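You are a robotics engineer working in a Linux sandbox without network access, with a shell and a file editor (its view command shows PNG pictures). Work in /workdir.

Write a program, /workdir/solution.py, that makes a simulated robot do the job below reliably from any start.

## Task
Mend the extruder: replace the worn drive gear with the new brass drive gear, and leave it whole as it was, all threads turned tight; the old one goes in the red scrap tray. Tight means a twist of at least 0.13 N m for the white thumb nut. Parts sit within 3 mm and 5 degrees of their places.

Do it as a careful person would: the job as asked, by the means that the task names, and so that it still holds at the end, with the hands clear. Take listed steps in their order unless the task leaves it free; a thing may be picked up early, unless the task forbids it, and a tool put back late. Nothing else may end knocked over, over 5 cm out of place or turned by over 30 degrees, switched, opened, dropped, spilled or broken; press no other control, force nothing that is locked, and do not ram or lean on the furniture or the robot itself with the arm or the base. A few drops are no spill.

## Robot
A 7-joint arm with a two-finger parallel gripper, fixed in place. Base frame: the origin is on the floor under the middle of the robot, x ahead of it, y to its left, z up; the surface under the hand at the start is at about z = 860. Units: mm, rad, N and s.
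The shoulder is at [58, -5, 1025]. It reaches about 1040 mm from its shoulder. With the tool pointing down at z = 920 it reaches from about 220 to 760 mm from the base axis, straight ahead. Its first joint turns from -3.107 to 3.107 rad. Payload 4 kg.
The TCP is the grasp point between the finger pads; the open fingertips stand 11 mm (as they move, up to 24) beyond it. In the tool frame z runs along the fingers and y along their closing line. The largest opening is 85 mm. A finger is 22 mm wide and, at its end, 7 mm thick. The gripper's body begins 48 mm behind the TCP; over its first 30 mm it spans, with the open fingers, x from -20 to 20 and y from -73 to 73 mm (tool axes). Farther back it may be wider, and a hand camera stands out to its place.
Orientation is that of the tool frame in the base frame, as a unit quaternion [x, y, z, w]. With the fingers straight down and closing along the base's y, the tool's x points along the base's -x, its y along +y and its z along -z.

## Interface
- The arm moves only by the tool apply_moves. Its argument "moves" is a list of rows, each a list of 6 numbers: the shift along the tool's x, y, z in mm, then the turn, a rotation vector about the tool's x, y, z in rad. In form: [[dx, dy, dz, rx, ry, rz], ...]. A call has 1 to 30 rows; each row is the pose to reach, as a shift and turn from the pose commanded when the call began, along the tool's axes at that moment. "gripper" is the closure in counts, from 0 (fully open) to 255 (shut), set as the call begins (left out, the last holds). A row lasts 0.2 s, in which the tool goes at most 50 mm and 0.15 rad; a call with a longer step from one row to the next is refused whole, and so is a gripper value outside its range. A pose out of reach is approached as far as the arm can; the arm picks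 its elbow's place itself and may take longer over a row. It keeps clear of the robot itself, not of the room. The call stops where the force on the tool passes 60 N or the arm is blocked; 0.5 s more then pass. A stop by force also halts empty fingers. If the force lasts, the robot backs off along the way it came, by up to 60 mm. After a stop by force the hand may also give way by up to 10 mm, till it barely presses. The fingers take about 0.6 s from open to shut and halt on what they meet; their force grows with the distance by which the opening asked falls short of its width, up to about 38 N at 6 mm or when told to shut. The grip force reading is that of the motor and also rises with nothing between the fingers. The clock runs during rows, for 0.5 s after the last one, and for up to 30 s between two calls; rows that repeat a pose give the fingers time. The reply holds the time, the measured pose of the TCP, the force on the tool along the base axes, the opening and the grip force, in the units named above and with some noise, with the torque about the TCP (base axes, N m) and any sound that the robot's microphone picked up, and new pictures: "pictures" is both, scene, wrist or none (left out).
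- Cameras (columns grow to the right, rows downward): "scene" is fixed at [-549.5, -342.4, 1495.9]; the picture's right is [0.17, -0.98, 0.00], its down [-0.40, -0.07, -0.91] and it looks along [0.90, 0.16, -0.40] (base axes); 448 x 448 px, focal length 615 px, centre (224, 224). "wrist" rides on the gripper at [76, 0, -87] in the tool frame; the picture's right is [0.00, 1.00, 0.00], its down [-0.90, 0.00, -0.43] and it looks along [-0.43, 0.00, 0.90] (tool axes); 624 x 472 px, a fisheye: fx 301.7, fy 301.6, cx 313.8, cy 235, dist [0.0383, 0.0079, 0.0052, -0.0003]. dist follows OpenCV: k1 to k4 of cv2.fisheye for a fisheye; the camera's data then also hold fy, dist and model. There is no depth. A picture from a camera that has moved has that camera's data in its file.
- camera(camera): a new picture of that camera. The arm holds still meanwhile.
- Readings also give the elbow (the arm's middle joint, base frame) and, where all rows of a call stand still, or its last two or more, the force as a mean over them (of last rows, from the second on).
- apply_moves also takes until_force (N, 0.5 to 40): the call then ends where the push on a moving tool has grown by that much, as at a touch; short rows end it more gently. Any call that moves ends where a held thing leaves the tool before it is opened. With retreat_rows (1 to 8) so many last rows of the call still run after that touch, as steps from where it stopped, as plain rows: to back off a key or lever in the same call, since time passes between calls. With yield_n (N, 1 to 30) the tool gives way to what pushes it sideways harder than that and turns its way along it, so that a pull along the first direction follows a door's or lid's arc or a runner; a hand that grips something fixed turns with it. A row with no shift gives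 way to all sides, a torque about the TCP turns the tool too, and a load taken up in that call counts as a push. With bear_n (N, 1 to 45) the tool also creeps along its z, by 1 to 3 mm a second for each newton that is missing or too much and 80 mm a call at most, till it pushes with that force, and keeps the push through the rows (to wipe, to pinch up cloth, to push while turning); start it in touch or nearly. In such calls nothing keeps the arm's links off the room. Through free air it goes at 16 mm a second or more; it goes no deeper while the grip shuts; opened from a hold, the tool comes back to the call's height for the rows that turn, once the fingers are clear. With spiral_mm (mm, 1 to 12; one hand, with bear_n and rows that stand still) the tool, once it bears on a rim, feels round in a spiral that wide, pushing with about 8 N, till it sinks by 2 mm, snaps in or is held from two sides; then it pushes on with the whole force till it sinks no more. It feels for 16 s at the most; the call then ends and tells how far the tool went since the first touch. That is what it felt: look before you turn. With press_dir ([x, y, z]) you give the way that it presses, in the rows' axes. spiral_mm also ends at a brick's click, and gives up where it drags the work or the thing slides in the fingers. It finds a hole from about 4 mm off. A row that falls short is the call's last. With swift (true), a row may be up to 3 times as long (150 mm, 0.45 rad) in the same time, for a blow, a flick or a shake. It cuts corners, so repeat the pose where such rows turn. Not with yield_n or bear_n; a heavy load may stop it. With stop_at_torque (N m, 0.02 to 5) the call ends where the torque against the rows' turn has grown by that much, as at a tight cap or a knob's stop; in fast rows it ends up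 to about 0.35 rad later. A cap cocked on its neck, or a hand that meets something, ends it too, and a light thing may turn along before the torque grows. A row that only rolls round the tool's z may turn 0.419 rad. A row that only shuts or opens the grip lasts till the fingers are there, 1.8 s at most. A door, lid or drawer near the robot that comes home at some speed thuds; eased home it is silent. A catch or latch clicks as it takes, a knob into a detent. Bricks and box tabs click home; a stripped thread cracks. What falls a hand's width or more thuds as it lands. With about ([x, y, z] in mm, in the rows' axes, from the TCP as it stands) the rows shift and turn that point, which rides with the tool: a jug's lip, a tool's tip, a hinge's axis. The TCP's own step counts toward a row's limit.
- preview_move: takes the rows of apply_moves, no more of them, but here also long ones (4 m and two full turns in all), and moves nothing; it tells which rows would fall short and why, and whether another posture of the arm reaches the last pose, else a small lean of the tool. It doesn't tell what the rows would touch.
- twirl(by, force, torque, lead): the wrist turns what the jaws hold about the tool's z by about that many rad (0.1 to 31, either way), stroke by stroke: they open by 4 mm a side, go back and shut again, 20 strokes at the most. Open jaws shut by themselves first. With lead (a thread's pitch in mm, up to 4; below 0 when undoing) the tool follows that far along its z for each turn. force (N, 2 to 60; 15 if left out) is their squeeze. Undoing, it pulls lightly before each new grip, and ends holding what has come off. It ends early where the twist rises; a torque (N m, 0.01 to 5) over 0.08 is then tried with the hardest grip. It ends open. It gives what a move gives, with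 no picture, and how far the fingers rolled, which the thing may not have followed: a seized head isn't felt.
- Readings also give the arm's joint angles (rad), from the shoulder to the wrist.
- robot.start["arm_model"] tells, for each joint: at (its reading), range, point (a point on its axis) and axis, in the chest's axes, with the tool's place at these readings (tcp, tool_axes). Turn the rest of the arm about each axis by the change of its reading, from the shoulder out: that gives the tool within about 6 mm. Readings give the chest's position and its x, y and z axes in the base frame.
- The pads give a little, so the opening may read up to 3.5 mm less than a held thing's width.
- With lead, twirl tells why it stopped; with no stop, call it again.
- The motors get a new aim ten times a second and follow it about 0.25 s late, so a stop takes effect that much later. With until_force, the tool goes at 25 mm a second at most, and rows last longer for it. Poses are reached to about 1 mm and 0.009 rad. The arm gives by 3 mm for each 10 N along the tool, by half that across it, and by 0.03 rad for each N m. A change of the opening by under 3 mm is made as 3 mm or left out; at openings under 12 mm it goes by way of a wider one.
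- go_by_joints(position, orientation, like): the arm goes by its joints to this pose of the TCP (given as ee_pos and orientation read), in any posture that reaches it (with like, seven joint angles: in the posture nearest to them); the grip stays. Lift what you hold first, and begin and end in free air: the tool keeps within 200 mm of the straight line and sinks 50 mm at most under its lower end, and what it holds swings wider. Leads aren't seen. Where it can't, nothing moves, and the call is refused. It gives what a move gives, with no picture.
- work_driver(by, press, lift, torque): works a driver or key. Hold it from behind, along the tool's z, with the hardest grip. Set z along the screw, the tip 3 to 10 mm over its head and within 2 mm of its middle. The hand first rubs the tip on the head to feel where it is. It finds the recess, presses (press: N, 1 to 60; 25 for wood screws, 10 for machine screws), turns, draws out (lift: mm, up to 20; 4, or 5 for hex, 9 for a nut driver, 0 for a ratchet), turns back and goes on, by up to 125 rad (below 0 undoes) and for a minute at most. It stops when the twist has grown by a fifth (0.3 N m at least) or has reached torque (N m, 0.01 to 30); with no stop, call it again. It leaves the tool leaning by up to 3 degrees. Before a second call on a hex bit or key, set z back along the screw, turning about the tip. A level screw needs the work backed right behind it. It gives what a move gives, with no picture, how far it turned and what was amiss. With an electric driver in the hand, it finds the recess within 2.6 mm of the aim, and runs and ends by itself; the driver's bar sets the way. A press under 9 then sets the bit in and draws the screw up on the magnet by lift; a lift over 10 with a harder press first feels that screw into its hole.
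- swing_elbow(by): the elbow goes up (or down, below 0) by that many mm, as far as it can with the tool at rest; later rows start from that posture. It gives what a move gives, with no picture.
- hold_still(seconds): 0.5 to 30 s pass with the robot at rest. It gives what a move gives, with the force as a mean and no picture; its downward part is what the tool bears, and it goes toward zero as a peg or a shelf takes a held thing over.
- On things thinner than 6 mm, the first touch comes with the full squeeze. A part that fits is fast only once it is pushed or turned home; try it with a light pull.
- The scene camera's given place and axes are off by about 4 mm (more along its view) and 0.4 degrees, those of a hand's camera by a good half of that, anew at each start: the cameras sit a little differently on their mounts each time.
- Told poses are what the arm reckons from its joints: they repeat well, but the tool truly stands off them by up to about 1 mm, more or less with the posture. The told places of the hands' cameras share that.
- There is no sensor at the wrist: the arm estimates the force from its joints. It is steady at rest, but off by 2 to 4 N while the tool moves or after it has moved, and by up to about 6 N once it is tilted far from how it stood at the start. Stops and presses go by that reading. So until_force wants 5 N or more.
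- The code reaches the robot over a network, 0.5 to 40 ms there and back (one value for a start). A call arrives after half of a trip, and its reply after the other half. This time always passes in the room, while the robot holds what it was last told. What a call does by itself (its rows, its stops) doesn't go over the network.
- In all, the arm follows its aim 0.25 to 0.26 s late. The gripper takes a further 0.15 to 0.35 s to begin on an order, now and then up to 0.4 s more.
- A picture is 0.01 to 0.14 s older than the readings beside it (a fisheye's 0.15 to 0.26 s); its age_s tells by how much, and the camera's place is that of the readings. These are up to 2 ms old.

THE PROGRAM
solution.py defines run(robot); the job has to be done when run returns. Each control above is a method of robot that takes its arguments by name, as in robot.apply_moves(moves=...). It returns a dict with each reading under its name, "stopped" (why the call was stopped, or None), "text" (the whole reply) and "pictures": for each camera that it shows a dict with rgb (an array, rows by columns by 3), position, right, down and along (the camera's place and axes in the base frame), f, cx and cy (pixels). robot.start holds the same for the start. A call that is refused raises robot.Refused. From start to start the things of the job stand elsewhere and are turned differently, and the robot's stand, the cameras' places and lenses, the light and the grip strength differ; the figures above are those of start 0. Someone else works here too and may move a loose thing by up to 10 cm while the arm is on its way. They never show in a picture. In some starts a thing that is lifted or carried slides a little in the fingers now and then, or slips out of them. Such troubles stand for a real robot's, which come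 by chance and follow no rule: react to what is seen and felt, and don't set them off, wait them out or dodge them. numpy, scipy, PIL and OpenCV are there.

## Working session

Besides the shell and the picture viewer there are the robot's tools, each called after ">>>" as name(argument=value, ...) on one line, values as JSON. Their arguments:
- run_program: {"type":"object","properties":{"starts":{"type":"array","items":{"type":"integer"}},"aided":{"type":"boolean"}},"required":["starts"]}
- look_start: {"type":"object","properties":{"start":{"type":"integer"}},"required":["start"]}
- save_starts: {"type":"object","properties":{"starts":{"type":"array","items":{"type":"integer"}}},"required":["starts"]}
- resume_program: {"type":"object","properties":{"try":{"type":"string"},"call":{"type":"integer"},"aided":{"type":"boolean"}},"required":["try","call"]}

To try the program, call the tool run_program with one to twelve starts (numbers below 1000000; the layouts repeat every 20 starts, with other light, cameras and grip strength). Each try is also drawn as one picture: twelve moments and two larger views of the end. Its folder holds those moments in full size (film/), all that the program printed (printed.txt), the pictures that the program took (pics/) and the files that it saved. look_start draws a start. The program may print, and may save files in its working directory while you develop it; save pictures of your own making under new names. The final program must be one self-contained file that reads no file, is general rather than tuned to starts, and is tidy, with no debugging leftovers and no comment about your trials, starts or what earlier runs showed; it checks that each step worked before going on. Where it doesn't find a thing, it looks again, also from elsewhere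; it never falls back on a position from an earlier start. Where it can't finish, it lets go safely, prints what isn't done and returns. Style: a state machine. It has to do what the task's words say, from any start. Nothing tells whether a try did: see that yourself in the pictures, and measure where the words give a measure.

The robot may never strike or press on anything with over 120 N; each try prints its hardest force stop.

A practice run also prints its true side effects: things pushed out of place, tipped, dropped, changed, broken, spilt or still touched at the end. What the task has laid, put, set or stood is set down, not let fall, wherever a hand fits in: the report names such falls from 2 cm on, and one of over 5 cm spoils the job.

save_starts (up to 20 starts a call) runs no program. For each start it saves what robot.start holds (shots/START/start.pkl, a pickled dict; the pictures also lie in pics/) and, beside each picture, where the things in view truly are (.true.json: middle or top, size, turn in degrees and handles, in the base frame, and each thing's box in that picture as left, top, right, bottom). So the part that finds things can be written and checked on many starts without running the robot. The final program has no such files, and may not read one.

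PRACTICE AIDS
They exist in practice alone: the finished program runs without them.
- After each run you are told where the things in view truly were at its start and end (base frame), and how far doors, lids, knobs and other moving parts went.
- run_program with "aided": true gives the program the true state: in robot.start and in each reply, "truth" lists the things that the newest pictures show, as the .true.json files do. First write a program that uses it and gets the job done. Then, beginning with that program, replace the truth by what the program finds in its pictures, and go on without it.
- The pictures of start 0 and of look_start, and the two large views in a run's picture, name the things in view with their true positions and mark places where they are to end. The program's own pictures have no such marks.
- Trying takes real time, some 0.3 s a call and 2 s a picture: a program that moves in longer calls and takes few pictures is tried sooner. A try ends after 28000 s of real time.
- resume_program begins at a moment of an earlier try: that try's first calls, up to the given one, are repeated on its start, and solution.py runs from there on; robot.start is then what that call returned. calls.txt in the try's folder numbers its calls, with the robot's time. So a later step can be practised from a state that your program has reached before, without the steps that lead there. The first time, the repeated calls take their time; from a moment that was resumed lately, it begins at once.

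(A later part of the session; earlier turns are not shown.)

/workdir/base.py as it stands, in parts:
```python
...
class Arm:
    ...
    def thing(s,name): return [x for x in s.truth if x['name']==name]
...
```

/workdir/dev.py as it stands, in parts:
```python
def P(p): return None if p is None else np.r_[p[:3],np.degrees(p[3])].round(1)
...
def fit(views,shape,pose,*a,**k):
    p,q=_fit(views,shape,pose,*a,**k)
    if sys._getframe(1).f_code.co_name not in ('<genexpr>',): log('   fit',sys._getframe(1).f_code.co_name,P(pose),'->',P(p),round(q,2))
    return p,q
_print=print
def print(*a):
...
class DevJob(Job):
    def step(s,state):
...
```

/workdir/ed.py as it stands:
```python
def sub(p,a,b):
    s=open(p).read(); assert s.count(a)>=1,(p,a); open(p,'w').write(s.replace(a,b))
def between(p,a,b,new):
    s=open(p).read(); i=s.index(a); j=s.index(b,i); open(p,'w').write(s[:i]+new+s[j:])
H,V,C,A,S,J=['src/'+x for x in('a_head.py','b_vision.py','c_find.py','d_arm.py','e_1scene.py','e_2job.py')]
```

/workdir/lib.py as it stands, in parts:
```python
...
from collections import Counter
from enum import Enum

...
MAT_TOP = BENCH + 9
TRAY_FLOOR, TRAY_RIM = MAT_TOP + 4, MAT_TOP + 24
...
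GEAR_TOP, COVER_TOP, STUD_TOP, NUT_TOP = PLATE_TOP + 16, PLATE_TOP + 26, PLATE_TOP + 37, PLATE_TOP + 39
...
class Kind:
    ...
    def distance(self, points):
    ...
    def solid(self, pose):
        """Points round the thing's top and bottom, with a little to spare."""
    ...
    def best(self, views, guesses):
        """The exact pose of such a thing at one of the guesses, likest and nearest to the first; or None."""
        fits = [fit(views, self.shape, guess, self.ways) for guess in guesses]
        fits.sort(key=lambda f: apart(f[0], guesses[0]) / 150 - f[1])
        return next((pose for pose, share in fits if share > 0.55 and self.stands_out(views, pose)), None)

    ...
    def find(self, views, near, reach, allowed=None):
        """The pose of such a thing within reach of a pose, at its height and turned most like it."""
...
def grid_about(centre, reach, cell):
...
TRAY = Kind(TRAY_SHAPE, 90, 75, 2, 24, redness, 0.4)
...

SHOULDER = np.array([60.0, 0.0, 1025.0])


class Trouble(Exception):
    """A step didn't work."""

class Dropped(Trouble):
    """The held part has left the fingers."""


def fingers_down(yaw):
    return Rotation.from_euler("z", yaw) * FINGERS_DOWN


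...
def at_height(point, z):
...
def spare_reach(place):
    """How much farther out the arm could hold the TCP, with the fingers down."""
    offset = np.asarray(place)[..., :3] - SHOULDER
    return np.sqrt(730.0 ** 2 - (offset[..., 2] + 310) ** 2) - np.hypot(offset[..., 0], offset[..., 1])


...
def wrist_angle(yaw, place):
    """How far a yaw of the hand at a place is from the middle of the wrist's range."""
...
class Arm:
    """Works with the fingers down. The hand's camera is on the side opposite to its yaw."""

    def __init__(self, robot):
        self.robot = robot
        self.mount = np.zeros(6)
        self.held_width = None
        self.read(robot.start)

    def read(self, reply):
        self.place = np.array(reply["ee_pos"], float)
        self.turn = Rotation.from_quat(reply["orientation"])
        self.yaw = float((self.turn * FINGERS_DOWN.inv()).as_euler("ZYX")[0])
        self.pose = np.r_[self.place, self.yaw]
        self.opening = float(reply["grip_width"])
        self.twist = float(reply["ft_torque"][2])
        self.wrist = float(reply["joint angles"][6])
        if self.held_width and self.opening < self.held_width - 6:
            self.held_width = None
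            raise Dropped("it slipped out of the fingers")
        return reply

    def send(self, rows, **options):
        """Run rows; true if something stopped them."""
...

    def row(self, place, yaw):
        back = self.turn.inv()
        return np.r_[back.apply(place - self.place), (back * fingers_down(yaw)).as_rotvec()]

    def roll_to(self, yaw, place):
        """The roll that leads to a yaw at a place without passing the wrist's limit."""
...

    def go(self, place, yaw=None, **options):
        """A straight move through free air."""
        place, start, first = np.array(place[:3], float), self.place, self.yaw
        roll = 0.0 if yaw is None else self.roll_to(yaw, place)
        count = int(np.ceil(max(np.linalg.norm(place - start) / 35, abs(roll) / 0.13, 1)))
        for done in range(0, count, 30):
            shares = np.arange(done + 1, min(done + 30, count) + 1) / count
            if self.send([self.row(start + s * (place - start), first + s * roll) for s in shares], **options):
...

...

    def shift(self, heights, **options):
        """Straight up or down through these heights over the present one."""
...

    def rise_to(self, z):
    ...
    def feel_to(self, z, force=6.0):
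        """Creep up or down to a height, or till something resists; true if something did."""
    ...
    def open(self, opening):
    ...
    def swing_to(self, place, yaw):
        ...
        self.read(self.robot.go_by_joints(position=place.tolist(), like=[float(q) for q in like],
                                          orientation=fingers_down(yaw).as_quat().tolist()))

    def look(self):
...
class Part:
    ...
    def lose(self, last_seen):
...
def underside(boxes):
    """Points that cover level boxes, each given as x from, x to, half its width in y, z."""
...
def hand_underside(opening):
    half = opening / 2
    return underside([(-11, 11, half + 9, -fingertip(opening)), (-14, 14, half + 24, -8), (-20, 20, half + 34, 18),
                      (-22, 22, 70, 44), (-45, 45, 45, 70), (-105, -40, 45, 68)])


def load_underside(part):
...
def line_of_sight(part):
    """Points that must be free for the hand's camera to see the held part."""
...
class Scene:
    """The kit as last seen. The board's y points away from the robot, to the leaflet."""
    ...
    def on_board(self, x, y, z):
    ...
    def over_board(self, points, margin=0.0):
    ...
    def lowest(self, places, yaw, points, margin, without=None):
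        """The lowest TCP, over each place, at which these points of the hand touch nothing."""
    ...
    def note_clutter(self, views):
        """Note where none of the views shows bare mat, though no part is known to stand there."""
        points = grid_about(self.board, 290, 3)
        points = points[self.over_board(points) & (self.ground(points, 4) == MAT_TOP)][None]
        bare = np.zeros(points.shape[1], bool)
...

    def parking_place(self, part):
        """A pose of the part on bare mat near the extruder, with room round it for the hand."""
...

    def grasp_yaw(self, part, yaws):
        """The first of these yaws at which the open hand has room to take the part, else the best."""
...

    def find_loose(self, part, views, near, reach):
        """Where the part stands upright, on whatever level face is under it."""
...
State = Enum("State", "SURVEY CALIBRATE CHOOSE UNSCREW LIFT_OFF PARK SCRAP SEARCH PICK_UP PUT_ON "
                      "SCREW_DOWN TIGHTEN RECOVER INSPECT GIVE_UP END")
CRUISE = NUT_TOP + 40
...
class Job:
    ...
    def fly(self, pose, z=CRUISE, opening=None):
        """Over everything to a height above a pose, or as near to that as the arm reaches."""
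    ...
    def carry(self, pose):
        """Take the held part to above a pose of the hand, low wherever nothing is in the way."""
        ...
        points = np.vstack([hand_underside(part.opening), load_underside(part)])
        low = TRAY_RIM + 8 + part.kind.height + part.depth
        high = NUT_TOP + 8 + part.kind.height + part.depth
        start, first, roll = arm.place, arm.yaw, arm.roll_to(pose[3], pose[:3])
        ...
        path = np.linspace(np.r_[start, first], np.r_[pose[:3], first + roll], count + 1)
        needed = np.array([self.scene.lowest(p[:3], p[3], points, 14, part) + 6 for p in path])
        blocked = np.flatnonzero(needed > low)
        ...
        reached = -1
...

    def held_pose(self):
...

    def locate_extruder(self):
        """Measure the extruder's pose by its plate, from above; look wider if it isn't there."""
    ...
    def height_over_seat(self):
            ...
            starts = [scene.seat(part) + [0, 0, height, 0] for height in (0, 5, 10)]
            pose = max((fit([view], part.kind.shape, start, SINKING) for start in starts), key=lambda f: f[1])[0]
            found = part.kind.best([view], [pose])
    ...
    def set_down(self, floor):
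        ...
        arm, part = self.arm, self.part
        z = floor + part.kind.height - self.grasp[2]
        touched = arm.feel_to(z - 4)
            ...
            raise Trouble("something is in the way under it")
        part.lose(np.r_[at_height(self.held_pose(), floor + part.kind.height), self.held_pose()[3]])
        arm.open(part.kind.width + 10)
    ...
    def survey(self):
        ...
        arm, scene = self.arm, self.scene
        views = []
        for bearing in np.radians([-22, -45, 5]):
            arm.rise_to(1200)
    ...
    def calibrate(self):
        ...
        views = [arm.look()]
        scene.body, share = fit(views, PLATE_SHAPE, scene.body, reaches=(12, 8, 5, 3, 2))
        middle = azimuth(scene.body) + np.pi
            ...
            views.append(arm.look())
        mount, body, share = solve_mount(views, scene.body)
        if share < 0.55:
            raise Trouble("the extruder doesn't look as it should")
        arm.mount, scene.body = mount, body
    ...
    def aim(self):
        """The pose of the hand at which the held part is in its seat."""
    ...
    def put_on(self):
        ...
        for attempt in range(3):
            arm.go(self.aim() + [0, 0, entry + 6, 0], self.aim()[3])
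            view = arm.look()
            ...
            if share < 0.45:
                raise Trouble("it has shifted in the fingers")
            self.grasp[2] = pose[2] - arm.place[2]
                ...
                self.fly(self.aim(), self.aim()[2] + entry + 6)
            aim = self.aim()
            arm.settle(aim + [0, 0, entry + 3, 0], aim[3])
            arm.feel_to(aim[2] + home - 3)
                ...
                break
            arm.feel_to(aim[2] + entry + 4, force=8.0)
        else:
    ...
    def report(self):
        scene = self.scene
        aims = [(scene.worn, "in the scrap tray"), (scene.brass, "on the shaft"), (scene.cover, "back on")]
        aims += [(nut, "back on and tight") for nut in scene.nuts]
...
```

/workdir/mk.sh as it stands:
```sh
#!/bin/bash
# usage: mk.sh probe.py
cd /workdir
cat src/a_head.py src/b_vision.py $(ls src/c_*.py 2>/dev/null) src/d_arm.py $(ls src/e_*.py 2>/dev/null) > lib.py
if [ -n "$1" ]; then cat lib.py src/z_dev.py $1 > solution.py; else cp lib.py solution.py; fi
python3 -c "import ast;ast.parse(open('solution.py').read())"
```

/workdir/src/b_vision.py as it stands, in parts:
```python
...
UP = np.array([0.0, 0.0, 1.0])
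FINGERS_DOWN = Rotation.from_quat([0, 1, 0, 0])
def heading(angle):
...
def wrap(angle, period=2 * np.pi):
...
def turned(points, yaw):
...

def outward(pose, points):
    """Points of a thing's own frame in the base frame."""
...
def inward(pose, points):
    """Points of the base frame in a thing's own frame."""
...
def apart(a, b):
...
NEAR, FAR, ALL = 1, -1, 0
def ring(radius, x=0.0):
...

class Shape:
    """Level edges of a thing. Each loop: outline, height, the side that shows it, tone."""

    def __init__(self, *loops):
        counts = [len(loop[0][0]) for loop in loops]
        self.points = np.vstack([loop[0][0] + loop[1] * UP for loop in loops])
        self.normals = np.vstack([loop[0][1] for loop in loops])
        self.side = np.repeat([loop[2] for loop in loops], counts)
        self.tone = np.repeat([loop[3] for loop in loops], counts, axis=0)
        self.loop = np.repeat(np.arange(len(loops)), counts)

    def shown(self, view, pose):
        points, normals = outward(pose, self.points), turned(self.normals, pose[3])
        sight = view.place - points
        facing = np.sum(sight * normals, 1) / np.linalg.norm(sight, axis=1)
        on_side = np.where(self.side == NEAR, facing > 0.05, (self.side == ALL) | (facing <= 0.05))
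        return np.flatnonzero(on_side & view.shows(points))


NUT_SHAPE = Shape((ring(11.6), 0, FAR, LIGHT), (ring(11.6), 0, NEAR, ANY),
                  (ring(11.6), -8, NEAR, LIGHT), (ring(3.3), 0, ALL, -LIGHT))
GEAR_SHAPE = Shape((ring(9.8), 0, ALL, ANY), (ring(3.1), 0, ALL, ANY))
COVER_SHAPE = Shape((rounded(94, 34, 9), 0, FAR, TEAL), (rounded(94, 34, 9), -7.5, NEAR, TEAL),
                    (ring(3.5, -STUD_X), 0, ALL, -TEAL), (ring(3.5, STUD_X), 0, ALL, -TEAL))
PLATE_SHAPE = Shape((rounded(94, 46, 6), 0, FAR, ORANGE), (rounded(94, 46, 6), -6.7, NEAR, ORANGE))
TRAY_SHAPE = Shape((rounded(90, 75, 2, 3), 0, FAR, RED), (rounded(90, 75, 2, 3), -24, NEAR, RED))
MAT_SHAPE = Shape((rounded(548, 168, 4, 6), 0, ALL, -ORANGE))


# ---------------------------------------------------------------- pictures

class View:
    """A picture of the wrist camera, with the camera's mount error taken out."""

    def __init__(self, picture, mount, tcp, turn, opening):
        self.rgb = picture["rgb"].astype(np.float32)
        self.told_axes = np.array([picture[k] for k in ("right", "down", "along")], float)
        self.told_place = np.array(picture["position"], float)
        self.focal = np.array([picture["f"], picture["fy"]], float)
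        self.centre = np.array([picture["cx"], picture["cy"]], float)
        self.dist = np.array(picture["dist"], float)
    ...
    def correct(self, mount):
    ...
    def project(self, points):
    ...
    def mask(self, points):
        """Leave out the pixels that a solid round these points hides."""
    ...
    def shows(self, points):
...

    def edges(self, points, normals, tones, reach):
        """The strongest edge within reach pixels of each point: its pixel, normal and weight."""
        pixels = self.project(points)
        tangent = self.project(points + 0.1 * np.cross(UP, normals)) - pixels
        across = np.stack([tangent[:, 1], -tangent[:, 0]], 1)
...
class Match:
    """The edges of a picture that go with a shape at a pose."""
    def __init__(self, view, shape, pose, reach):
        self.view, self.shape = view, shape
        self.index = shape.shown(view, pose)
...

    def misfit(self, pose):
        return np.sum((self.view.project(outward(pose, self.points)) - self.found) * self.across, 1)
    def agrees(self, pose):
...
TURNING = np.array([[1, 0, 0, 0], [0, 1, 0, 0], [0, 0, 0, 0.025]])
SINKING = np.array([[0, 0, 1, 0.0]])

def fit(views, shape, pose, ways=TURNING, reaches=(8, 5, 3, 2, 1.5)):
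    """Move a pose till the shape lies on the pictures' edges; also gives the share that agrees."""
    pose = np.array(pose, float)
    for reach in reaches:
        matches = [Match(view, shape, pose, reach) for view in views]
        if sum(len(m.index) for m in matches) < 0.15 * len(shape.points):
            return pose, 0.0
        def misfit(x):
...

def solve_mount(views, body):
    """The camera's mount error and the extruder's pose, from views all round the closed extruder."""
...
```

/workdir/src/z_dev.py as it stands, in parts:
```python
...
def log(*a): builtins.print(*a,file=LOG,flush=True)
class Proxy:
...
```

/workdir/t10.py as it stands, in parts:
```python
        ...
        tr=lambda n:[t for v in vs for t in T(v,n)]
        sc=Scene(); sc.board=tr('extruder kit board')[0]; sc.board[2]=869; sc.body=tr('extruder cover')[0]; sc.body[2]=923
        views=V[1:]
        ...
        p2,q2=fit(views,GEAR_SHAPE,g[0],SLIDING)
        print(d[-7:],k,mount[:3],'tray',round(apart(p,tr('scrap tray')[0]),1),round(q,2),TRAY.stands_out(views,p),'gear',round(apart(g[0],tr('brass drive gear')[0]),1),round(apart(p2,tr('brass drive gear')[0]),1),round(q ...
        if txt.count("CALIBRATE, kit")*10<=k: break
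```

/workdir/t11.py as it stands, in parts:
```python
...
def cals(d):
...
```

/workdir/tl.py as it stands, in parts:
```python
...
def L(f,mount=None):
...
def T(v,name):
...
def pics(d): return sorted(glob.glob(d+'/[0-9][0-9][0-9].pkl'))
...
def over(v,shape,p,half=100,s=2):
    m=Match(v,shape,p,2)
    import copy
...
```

View /workdir/v/a.png

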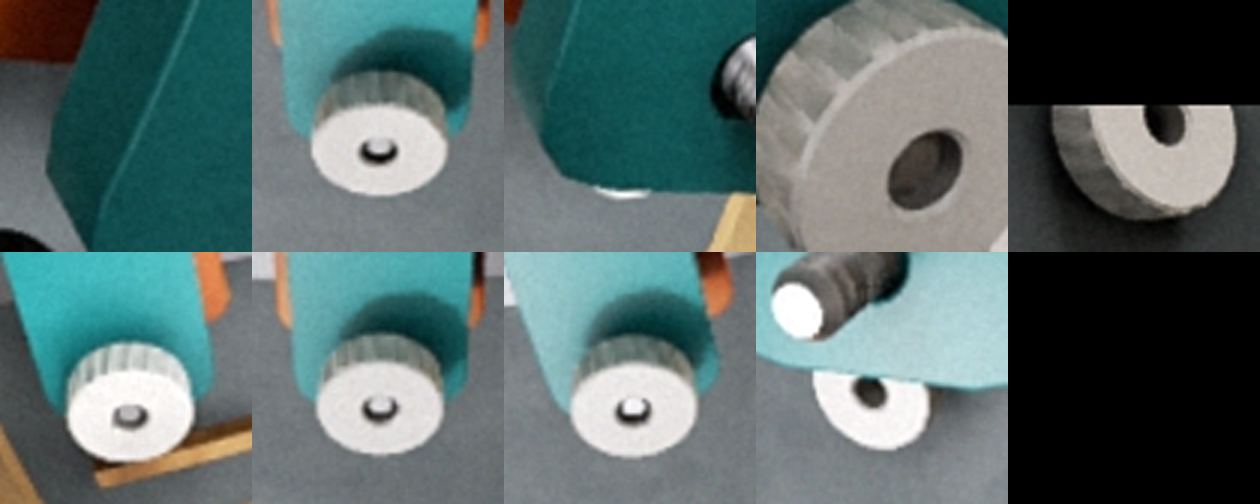

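```bash
cd /workdir && cp -r src src_v1 && python3 - <<'E'
from ed import *
# ---- vision: general edges
sub(V,'''def outward(pose, points):''','''def tilted(points, tilt):
    """Points turned about y, so that what was above the origin leans toward x."""
    return Rotation.from_euler("y", tilt).apply(points)


def outward(pose, points):''')
between(V,"class Shape:","NUT_SHAPE =",'''class Shape:
    """Level edges of a thing. Each loop: outline, height, the side that shows it, tone."""

    def __init__(self, *loops):
        counts = [len(loop[0][0]) for loop in loops]
        self.points = np.vstack([loop[0][0] + loop[1] * UP for loop in loops])
        self.normals = np.vstack([loop[0][1] for loop in loops])
        self.side = np.repeat([loop[2] for loop in loops], counts)
        self.tone = np.repeat([loop[3] for loop in loops], counts, axis=0)

    def seen_from(self, eye):
        """For each bit of edge that shows: its point, its direction, its outward normal, its tone."""
        sight = eye - self.points
        facing = np.sum(sight * self.normals, 1) / np.linalg.norm(sight, axis=1)
        shown = np.where(self.side == NEAR, facing > 0.05, (self.side == ALL) | (facing <= 0.05))
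        return np.stack([self.points, np.cross(UP, self.normals), self.normals, self.tone], 1)[shown]


class Drum:
    """Edges of a round part that is tilted toward x; its hub, if it has one, is its lower end."""

    def __init__(self, tilt, middle_z, radius, length, bore, hub_radius=0.0, hub_length=0.0):
        self.tilt, self.middle = tilt, middle_z * UP
        self.bore, self.half = bore, length / 2
        self.pieces = [(radius, -length / 2, length / 2)]
        self.hub = [(hub_radius, -length / 2 - hub_length, -length / 2)] if hub_length else []

    def seen_from(self, eye):
        eye = tilted(eye - self.middle, -self.tilt)
        pieces = self.pieces + (self.hub if eye[2] < 0.15 * np.linalg.norm(eye) else [])
        across = np.cross(UP, eye) / np.hypot(eye[0], eye[1])
        bits = []
        for radius, bottom, top in pieces:
            bits += [(side * radius * across + z * UP, UP, side * across)
                     for z in np.arange(bottom + 0.5, top) for side in (-1, 1)]
            for z, face in ((bottom, -1), (top, 1))[:1 + (top > 0)]:
                bits += [(point + z * UP, np.cross(UP, normal), normal) for point, normal in zip(*ring(radius))
                         if face * (eye[2] - z) > 0 or normal @ eye > radius]
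        if abs(eye[2]) > 0.3 * np.linalg.norm(eye):
            z = self.half if eye[2] > 0 else pieces[-1][1]
            bits += [(point + z * UP, np.cross(UP, normal), normal) for point, normal in zip(*ring(self.bore))]
        bits = tilted(np.reshape(bits, (-1, 3)), self.tilt).reshape(-1, 3, 3)
        return np.stack([bits[:, 0] + self.middle, bits[:, 1], bits[:, 2], 0 * bits[:, 0]], 1)


''')
sub(V,'''    def edges(self, points, normals, tones, reach):''','''    def edges(self, points, directions, normals, tones, reach):''')
sub(V,"self.project(points + 0.1 * np.cross(UP, normals)) - pixels","self.project(points + 0.1 * directions) - pixels")
between(V,"        self.view, self.shape = view, shape","    def misfit(self, pose):",'''        bits = shape.seen_from(inward(pose, view.place))
        shown = view.shows(outward(pose, bits[:, 0]))
        self.view, self.in_sight = view, shown.mean()
        self.points, directions, normals, tones = np.swapaxes(bits[shown], 0, 1)
        if shown.any():
            self.found, self.across, self.weight = view.edges(
                outward(pose, self.points), turned(directions, pose[3]), turned(normals, pose[3]), tones, reach)
        else:
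            self.found, self.across, self.weight = np.zeros((0, 2)), np.zeros((0, 2)), np.zeros(0)

''')
sub(V,"if sum(len(m.index) for m in matches) < 0.15 * len(shape.points):","if sum(m.in_sight for m in matches) < 0.25:")
sub(V,'''def fit(views, shape, pose, ways=TURNING, reaches=(8, 5, 3, 2, 1.5)):
    """Move a pose till the shape lies on the pictures' edges; also gives the share that agrees."""
    pose = np.array(pose, float)
    for reach in reaches:
''','''def fit(views, shape, pose, ways=TURNING, first_reach=8):
    """Move a pose till the shape lies on the pictures' edges; also gives the share that agrees."""
    pose = np.array(pose, float)
    for reach in [reach for reach in (12, 8, 5, 3, 2, 1.5) if reach <= first_reach]:
''')
sub(V,'''def solve_mount(''','''def best_fit(views, shape, starts, ways):
    """The best of the fits from several poses, each tried with a wide and a narrow search for edges."""
    return max((fit(views, shape, start, ways, reach) for start in starts for reach in (8, 3)), key=lambda f: f[1])


def solve_mount(''')
sub(C,"fits = [fit(views, self.shape, guess, self.ways) for guess in guesses]","fits = [best_fit(views, self.shape, [guess], self.ways) for guess in guesses]")
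# ---- arm: tilt
sub(A,'''def fingers_down(yaw):
    return Rotation.from_euler("z", yaw) * FINGERS_DOWN''','''def hand_turn(yaw, tilt=0.0):
    return Rotation.from_euler("ZY", [yaw, tilt]) * FINGERS_DOWN''')
sub(A,'''        self.yaw = float((self.turn * FINGERS_DOWN.inv()).as_euler("ZYX")[0])
''','''        self.yaw, self.tilt, _ = (self.turn * FINGERS_DOWN.inv()).as_euler("ZYX").tolist()
''')
sub(A,'''    def row(self, place, yaw):
        back = self.turn.inv()
        return np.r_[back.apply(place - self.place), (back * fingers_down(yaw)).as_rotvec()]
''','''    def row(self, place, yaw, tilt):
        back = self.turn.inv()
        return np.r_[back.apply(place - self.place), (back * hand_turn(yaw, tilt)).as_rotvec()]
''')
between(A,"    def go(self","    def shift(",'''    def path(self, place, yaw, tilt):
        """Poses along the straight way to a pose, a row apart."""
        roll = 0.0 if yaw is None else self.roll_to(yaw, place)
        count = int(np.ceil(max(np.linalg.norm(place - self.place) / 35, np.hypot(roll, tilt - self.tilt) / 0.13, 1)))
        return np.linspace([*self.pose, self.tilt], [*place, self.yaw + roll, tilt], count + 1)[1:]

    def go(self, place, yaw=None, tilt=0.0, **options):
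        """A straight move through free air."""
        place = np.array(place[:3], float)
        path = self.path(place, yaw, tilt)
        for done in range(0, len(path), 30):
            if self.send([self.row(p[:3], p[3], p[4]) for p in path[done:done + 30]], **options):
                raise Trouble("the arm was stopped on its way")
        if np.linalg.norm(self.place - place) > 5 or abs(wrap(self.yaw - path[-1, 3])) + abs(self.tilt - tilt) > 0.1:
            raise Trouble("the arm fell short of its aim")

    def settle(self, place, yaw, tilt=0.0):
        """Go to a pose and take out most of what the joints' friction leaves."""
        self.go(place, yaw, tilt)
        for _ in range(3):
            if apart(self.place, place) < 0.45 and abs(wrap(self.yaw - yaw)) < 0.01:
                break
            self.send([0.6 * self.row(place[:3], yaw, tilt)])

''')
sub(A,"fingers_down(yaw).as_quat()","hand_turn(yaw).as_quat()")
sub(A,'''"""Works with the fingers down. The hand's camera is on the side opposite to its yaw."""''','''"""Works with the fingers down, or tilted toward its yaw; its camera is on the opposite side."""''')
# ---- job
sub(J,"scene.body, share = fit(views, PLATE_SHAPE, scene.body, reaches=(12, 8, 5, 3, 2))","scene.body = fit(views, PLATE_SHAPE, scene.body, first_reach=12)[0]")
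sub(J,'''        mount, body, share = solve_mount(views, scene.body)
        if share < 0.55:
''','''        mount, body, share = solve_mount(self.surveys[-3:] + views, scene.body)
        if share < 0.5 or np.mean(Match(views[1], PLATE_SHAPE, body, 2).agrees(body)) < 0.45:
''')
sub(J,'''        views = []
        for bearing''','''        arm.mount, views = np.zeros(6), []
        for bearing''')
sub(J,"pose = max((fit([view], part.kind.shape, start, SINKING) for start in starts), key=lambda f: f[1])[0]","pose = best_fit([view], part.kind.shape, starts, SINKING)[0]")
sub(J,"low = TRAY_RIM + 8 +","low = TRAY_RIM + 14 +")
sub(J,"high = NUT_TOP + 8 +","high = NUT_TOP + 13 +")
sub(J,"points, 14, part) + 6 for p in path])","points, 14, part) + 12 for p in path])")
sub(J,'''    def locate_extruder(self):''','''    def regauge(self):
        """See how far the held part has slid down in the fingers; gives the view, with the part left out."""
        view, kind = self.arm.look(), self.part.kind
        starts = [self.held_pose() - [0, 0, slid, 0] for slid in (0, 4, 8)]
        pose, share = best_fit([view], kind.shape, starts, SINKING)
        if share < 0.45:
            raise Trouble("it has shifted in the fingers")
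        self.grasp[2] = pose[2] - self.arm.place[2]
        view.mask(kind.solid(pose))
        return view

    def locate_extruder(self):''')
between(J,"        z = floor + part.kind.height - self.grasp[2]","        part.lose(np.r_[at_height(self.held_pose()",'''        top = floor + part.kind.height
        if arm.feel_to(top - self.grasp[2] - 4) and self.held_pose()[2] > top + 5:
            with suppress(Unclear):
                self.regauge()
            if self.held_pose()[2] > top + 7:
                self.scene.clutter = np.vstack([self.scene.clutter, at_height(arm.place, floor)])
                raise Trouble("something is in the way under it")
''')
sub(J,'raise Trouble("it has shifted in the fingers")','raise Unclear("it has shifted in the fingers")')
sub(A,'''class Dropped(Trouble):''','''class Unclear(Trouble):
    """The held part doesn't look as it should."""


class Dropped(Trouble):''')
sub(H,"from enum import Enum","from contextlib import suppress\nfrom enum import Enum")
between(J,"            arm.go(self.aim() + [0, 0, entry + 6, 0]","            aim = self.aim()\n",'''            arm.go(self.aim() + [0, 0, entry + 13, 0], self.aim()[3])
            body, share = fit([self.regauge()], PLATE_SHAPE, scene.body)
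            if attempt or share < 0.55 or apart(body, scene.body) > 1.2:
                self.locate_extruder()
                self.fly(self.aim(), self.aim()[2] + entry + 13)
                self.regauge()
''')
sub(J,"arm.feel_to(aim[2] + entry + 4, force=8.0)","arm.feel_to(aim[2] + entry + 8, force=8.0)")
# ---- planner
sub(S,"(-45, 45, 45, 70), (-105, -40, 45, 68)])","(-45, 45, 45, 70), (-105, -40, 45, 68)])")
between(S,"    def parking_place(self, part):","    def grasp_yaw(",'''    def free_place(self, part, points, turns, reachable):
        """A pose of the hand near the extruder at which the lowest of its points is on bare mat, and all have room."""
        z = MAT_TOP - points[:, 2].min()
        low = points[z + points[:, 2] < MAT_TOP + 10]
        places = grid_about(at_height(self.board, z), 290, 8).reshape(-1, 3)
        places = places[self.over_board(places, -20) & (spare_reach(places + 80 * UP) > 5)]
        costs = np.linalg.norm(places - at_height(self.body, z), axis=1)
        for other in self.parts:
            if other.pose is not None and other is not part:
                costs += 3 * np.maximum(45 - other.kind.distance(inward(other.pose, places)), 0)
        clutter = cKDTree(np.vstack([self.clutter[:, :2], SHOULDER[:2]]))
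        for margin in (12, 8, 5):
            choices = []
            for rank, yaw in enumerate(self.board[3] + np.radians(turns)):
                feet = places[:, None] + turned(low, yaw)
                free = (self.over_board(feet, 8 - margin).all(1) & reachable(places, yaw)
                        & (clutter.query(feet[..., :2])[0].min(1) > margin / 2 + 3))
                free[free] = self.lowest(places[free], yaw, points, margin, part) < z + 0.1
                choices += [(cost + 50 * rank, *place, yaw) for cost, place in zip(costs[free], places[free])]
            if choices:
                return np.array(min(choices)[1:])
        raise Trouble("there is no free place on the mat")

    def parking_place(self, part):
        points = np.vstack([load_underside(part), hand_underside(part.opening), line_of_sight(part)])
        return self.free_place(part, points, (0, -90, 90, 180),
                               lambda places, yaw: np.abs(wrist_angle(yaw, places)) < 2.7)

    def tilting_place(self, part, tilt):
        """A place where the hand can tilt away from the leaflet, with its wrist clear of the shoulder."""
        hand = np.vstack([hand_underside(part.opening), underside([(38, 46, 46, z) for z in range(130, 340, 25)])])
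        points = np.vstack([tilted(hand, tilt), tilted(hand, tilt / 2) + 20 * UP, hand + 20 * UP])

        def reachable(places, yaw):
            wrists = places + turned(tilted(WRIST_BACK * UP, tilt), yaw)
            return (np.linalg.norm(wrists - SHOULDER, axis=1) > 290) & (np.abs(wrist_angle(yaw, places)) < 1.7)

        return self.free_place(part, points, (-90, -60, -120, -30, -150), reachable)

''')
sub(A,"SHOULDER = np.array([60.0, 0.0, 1025.0])","SHOULDER = np.array([60.0, 0.0, 1025.0])\nWRIST_BACK = 310.0")
sub(A,"(offset[..., 2] + 310)","(offset[..., 2] + WRIST_BACK)")
sub('dev.py',"if sys._getframe(1).f_code.co_name not in ('<genexpr>',):","if sys._getframe(1).f_code.co_name not in ('<genexpr>',):")
sub('dev.py',"_print=print","""_bf=best_fit
def best_fit(views,shape,starts,ways):
    p,q=_bf(views,shape,starts,ways)
    if q>0.45 or ways is SINKING: log('   bfit',sys._getframe(1).f_code.co_name,P(starts[0]),'->',P(p),round(q,2))
    return p,q
_print=print""")
sub('tl.py',"    m=Match(v,shape,p,2)","    m=Match(v,shape,p,2)")
E
./mk.sh dev.py; cat > t13.py <<'E'
from t11 import *
for d in sys.argv[1:]:
    f=pics(d)
    for c in cals(d)[:4]:
        k=f.index(c['f'][0]); 
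        V=[L(x) for x in f[k-4:k]+c['f']]; t=time.time()
        m,b,q=solve_mount(V[1:],c['body']); V[0].correct(m)
        pl=np.mean(Match(V[5], PLATE_SHAPE, b, 2).agrees(b))
        tr=lambda n:[t for v in V for t in T(v,n)][0]
        sc=Scene(); sc.board=tr('extruder kit board'); sc.board[2]=869; sc.body=b
        sc.tray=TRAY.find(V[1:4], sc.on_board(0, 0, TRAY_RIM), 300, lambda p: sc.over_board(p, 45))
        sc.brass.pose = sc.find_loose(sc.brass, V[1:4], sc.board, 300)
        sc.note_clutter(V[:4])
        print(d[-7:],round(q,2),round(pl,2),round(apart(sc.tray,tr('scrap tray')),1),round(apart(sc.brass.pose,tr('brass drive gear')),1),round(time.time()-t,1),end=' ')
        if c['f']==cals(d)[0]['f']:
          for part in (*sc.nuts,sc.cover):
            part.mounted=False; p=sc.parking_place(part); part.pose=p-[0,0,part.depth,0]; print(inward(sc.board,p[:3])[:2].round(),round(np.degrees(p[3]-sc.board[3])),end=' ')
          t=time.time(); p=sc.tilting_place(sc.brass,np.radians(65)); print('tilt',inward(sc.board,p[:3]).round(),round(np.degrees(p[3]-sc.board[3])),round(time.time()-t,1),end='')
        print()
E
python3 t13.py runs/016_start*
```

```text
_start1 0.74 0.79 1.2 0.6 1.8 [-68.   0.] 0 [113.  45.] 0 [-113.  -45.] 0 tilt [-113.   34.   20.] -150 1.4
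_start1 0.73 0.77 1.2 0.4 1.7 
_start1 0.73 0.79 0.8 0.4 1.7 
start20 0.75 0.82 2.5 1.4 1.6 [-17.  51.] 0 [-192.  -34.] 0 [62. 17.] 0 tilt [124.  34.  20.] -150 1.5
start23 0.71 0.7 0.6 1.9 1.5 [-136.   -5.] 0 [ 46. -21.] 0 [72. 42.] 180 Traceback (most recent call last):
  File "/workdir/t13.py", line 18, in <module>
    t=time.time(); p=sc.tilting_place(sc.brass,np.radians(65)); print('tilt',inward(sc.board,p[:3]).round(),round(np.degrees(p[3]-sc.board[3])),round(time.time()-t,1),end='')
                     ~~~~~~~~~~~~~~~~^^^^^^^^^^^^^^^^^^^^^^^^^
  File "/workdir/lib.py", line 774, in tilting_place
    return self.free_place(part, points, (-90, -60, -120, -30, -150), reachable)
           ~~~~~~~~~~~~~~~^^^^^^^^^^^^^^^^^^^^^^^^^^^^^^^^^^^^^^^^^^^^^^^^^^^^^^
  File "/workdir/lib.py", line 758, in free_place
    raise Trouble("there is no free place on the mat")
lib.Trouble: there is no free place on the mat
```

```bash
cd /workdir && python3 - <<'E'
from ed import *
sub(S,"(-45, 45, 45, 70), (-105","(-40, 40, 45, 76), (-105")
sub(S,"np.abs(wrist_angle(yaw, places)) < 1.7)","np.abs(wrist_angle(yaw, places)) < 2.1)")
sub(S,"axis=1) > 290)","axis=1) > 280)")
sub(S,"points = points[self.over_board(points) &","points = points[self.over_board(points, -3) &")
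E
./mk.sh dev.py; python3 t13.py runs/016_start* | grep tilt
cat > p11.py <<'E'
def run(robot):
    r=Proxy(robot); j=DevJob(r); r.mount=lambda:j.arm.mount
    arm,sc=j.arm,j.scene
    def until(state,stop):
        for _ in range(40):
            if stop(state) or state is State.END or r.last['t']>560: break
            state=j.step(state)
        return state
    def shots(part,p):
        for ahead,z,yaw in ((70,1002,0),(70,1002,np.pi/2),(20,1002,0)):
            yaw+=sc.board[3]
            j.fly(np.r_[p[:3]+ahead*heading(yaw),yaw],z,60); arm.look()
        r.tr('nut','brass')
    def topple(part,tilt,drop):
        p=sc.tilting_place(part,tilt); log('TILT place',P(p),inward(sc.board,p[:3]))
        j.carry(p)
        arm.go(at_height(p,max(arm.place[2],p[2]+45)),p[3],tilt)
        log(r.last['joint angles'],r.last['elbow'])
        arm.look()
        if drop<5: arm.feel_to(p[2]-3)
        else: arm.feel_to(p[2]+drop)
        arm.open(part.kind.width+12); arm.rise_to(990); arm.go(at_height(p,CRUISE),p[3])
        log('TOPPLED',part.name,np.degrees(tilt),drop)
        shots(part,p); return p
    state=until(State.SURVEY,lambda s:s is State.PARK)
    if state is not State.PARK: return
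    k=int(round(sc.body[0]+sc.body[1]))%4
    state=until(state,lambda s:s is State.CHOOSE)
    nut=sc.nuts[0]
    for n in range(3):
        for part in (sc.brass,nut):
            j.visits.clear(); j.part=part
            if part.pose is None: until(State.SEARCH,lambda s:s in(State.CHOOSE,State.RECOVER))
            if part.pose is None: continue
            state=until(State.PICK_UP,lambda s:s in(State.PARK,State.RECOVER,State.CHOOSE))
            if state is not State.PARK: continue
            if n==2:
                try:
                    p=topple(part,np.radians(65),(0,0,20,45)[k] if part is nut else 0)
                    part.pose=np.r_[at_height(p,890),0]
                except Trouble as e: log('TROUBLE',e); arm.open(40); arm.rise_to(CRUISE)
                continue
            state=j.step(state)
            if state is State.RECOVER:
                log('SLIP?',part.name); arm.open(40); arm.rise_to(CRUISE)
                if part.pose is None and part.last_seen is not None: shots(part,part.last_seen)
E
./mk.sh "dev.py p11.py"
```

```text
_start1 0.74 0.79 1.2 0.6 1.8 [-68.   0.] 0 [113.  45.] 0 [-113.   45.] 0 tilt [-119.  -28.   20.] -90 1.3
start20 0.75 0.82 2.5 1.4 1.4 [-17.  51.] 0 [-192.  -34.] 0 [62. 17.] 0 tilt [124.  45.  20.] -150 2.8
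start23 0.71 0.7 0.6 1.9 1.6 [-136.   -5.] 0 [ 46. -21.] 0 [72. 42.] 180 tilt [-186.  -35.   20.] -90 0.9
start26 0.74 0.76 0.8 0.6 1.5 [-107.   28.] 0 [-107.  -28.] 0 [102.  34.] 180 tilt [-175.  -28.   20.] -90 1.4
start32 0.75 0.82 1.2 0.8 1.6 [-107.   -8.] 0 [67. 24.] 0 [-203.  -26.] 0 tilt [-131.   49.   20.] -150 2.8
start35 0.75 0.81 1.5 0.5 1.4 [-6. 17.] 0 [-197.  -32.] 0 [68. 12.] 0 tilt [124.  36.  20.] -120 3.8
start38 0.76 0.8 1.1 0.6 1.6 [-6. 28.] 0 [-204.  -23.] 0 [68. 23.] 0 tilt [ 57. -34.  20.] -120 2.2
_start4 0.76 0.8 0.6 1.6 1.6 [-16. -29.] 0 [-7. 51.] 0 [67. 25.] 0 tilt [-208.  -36.   20.] -90 1.9
```

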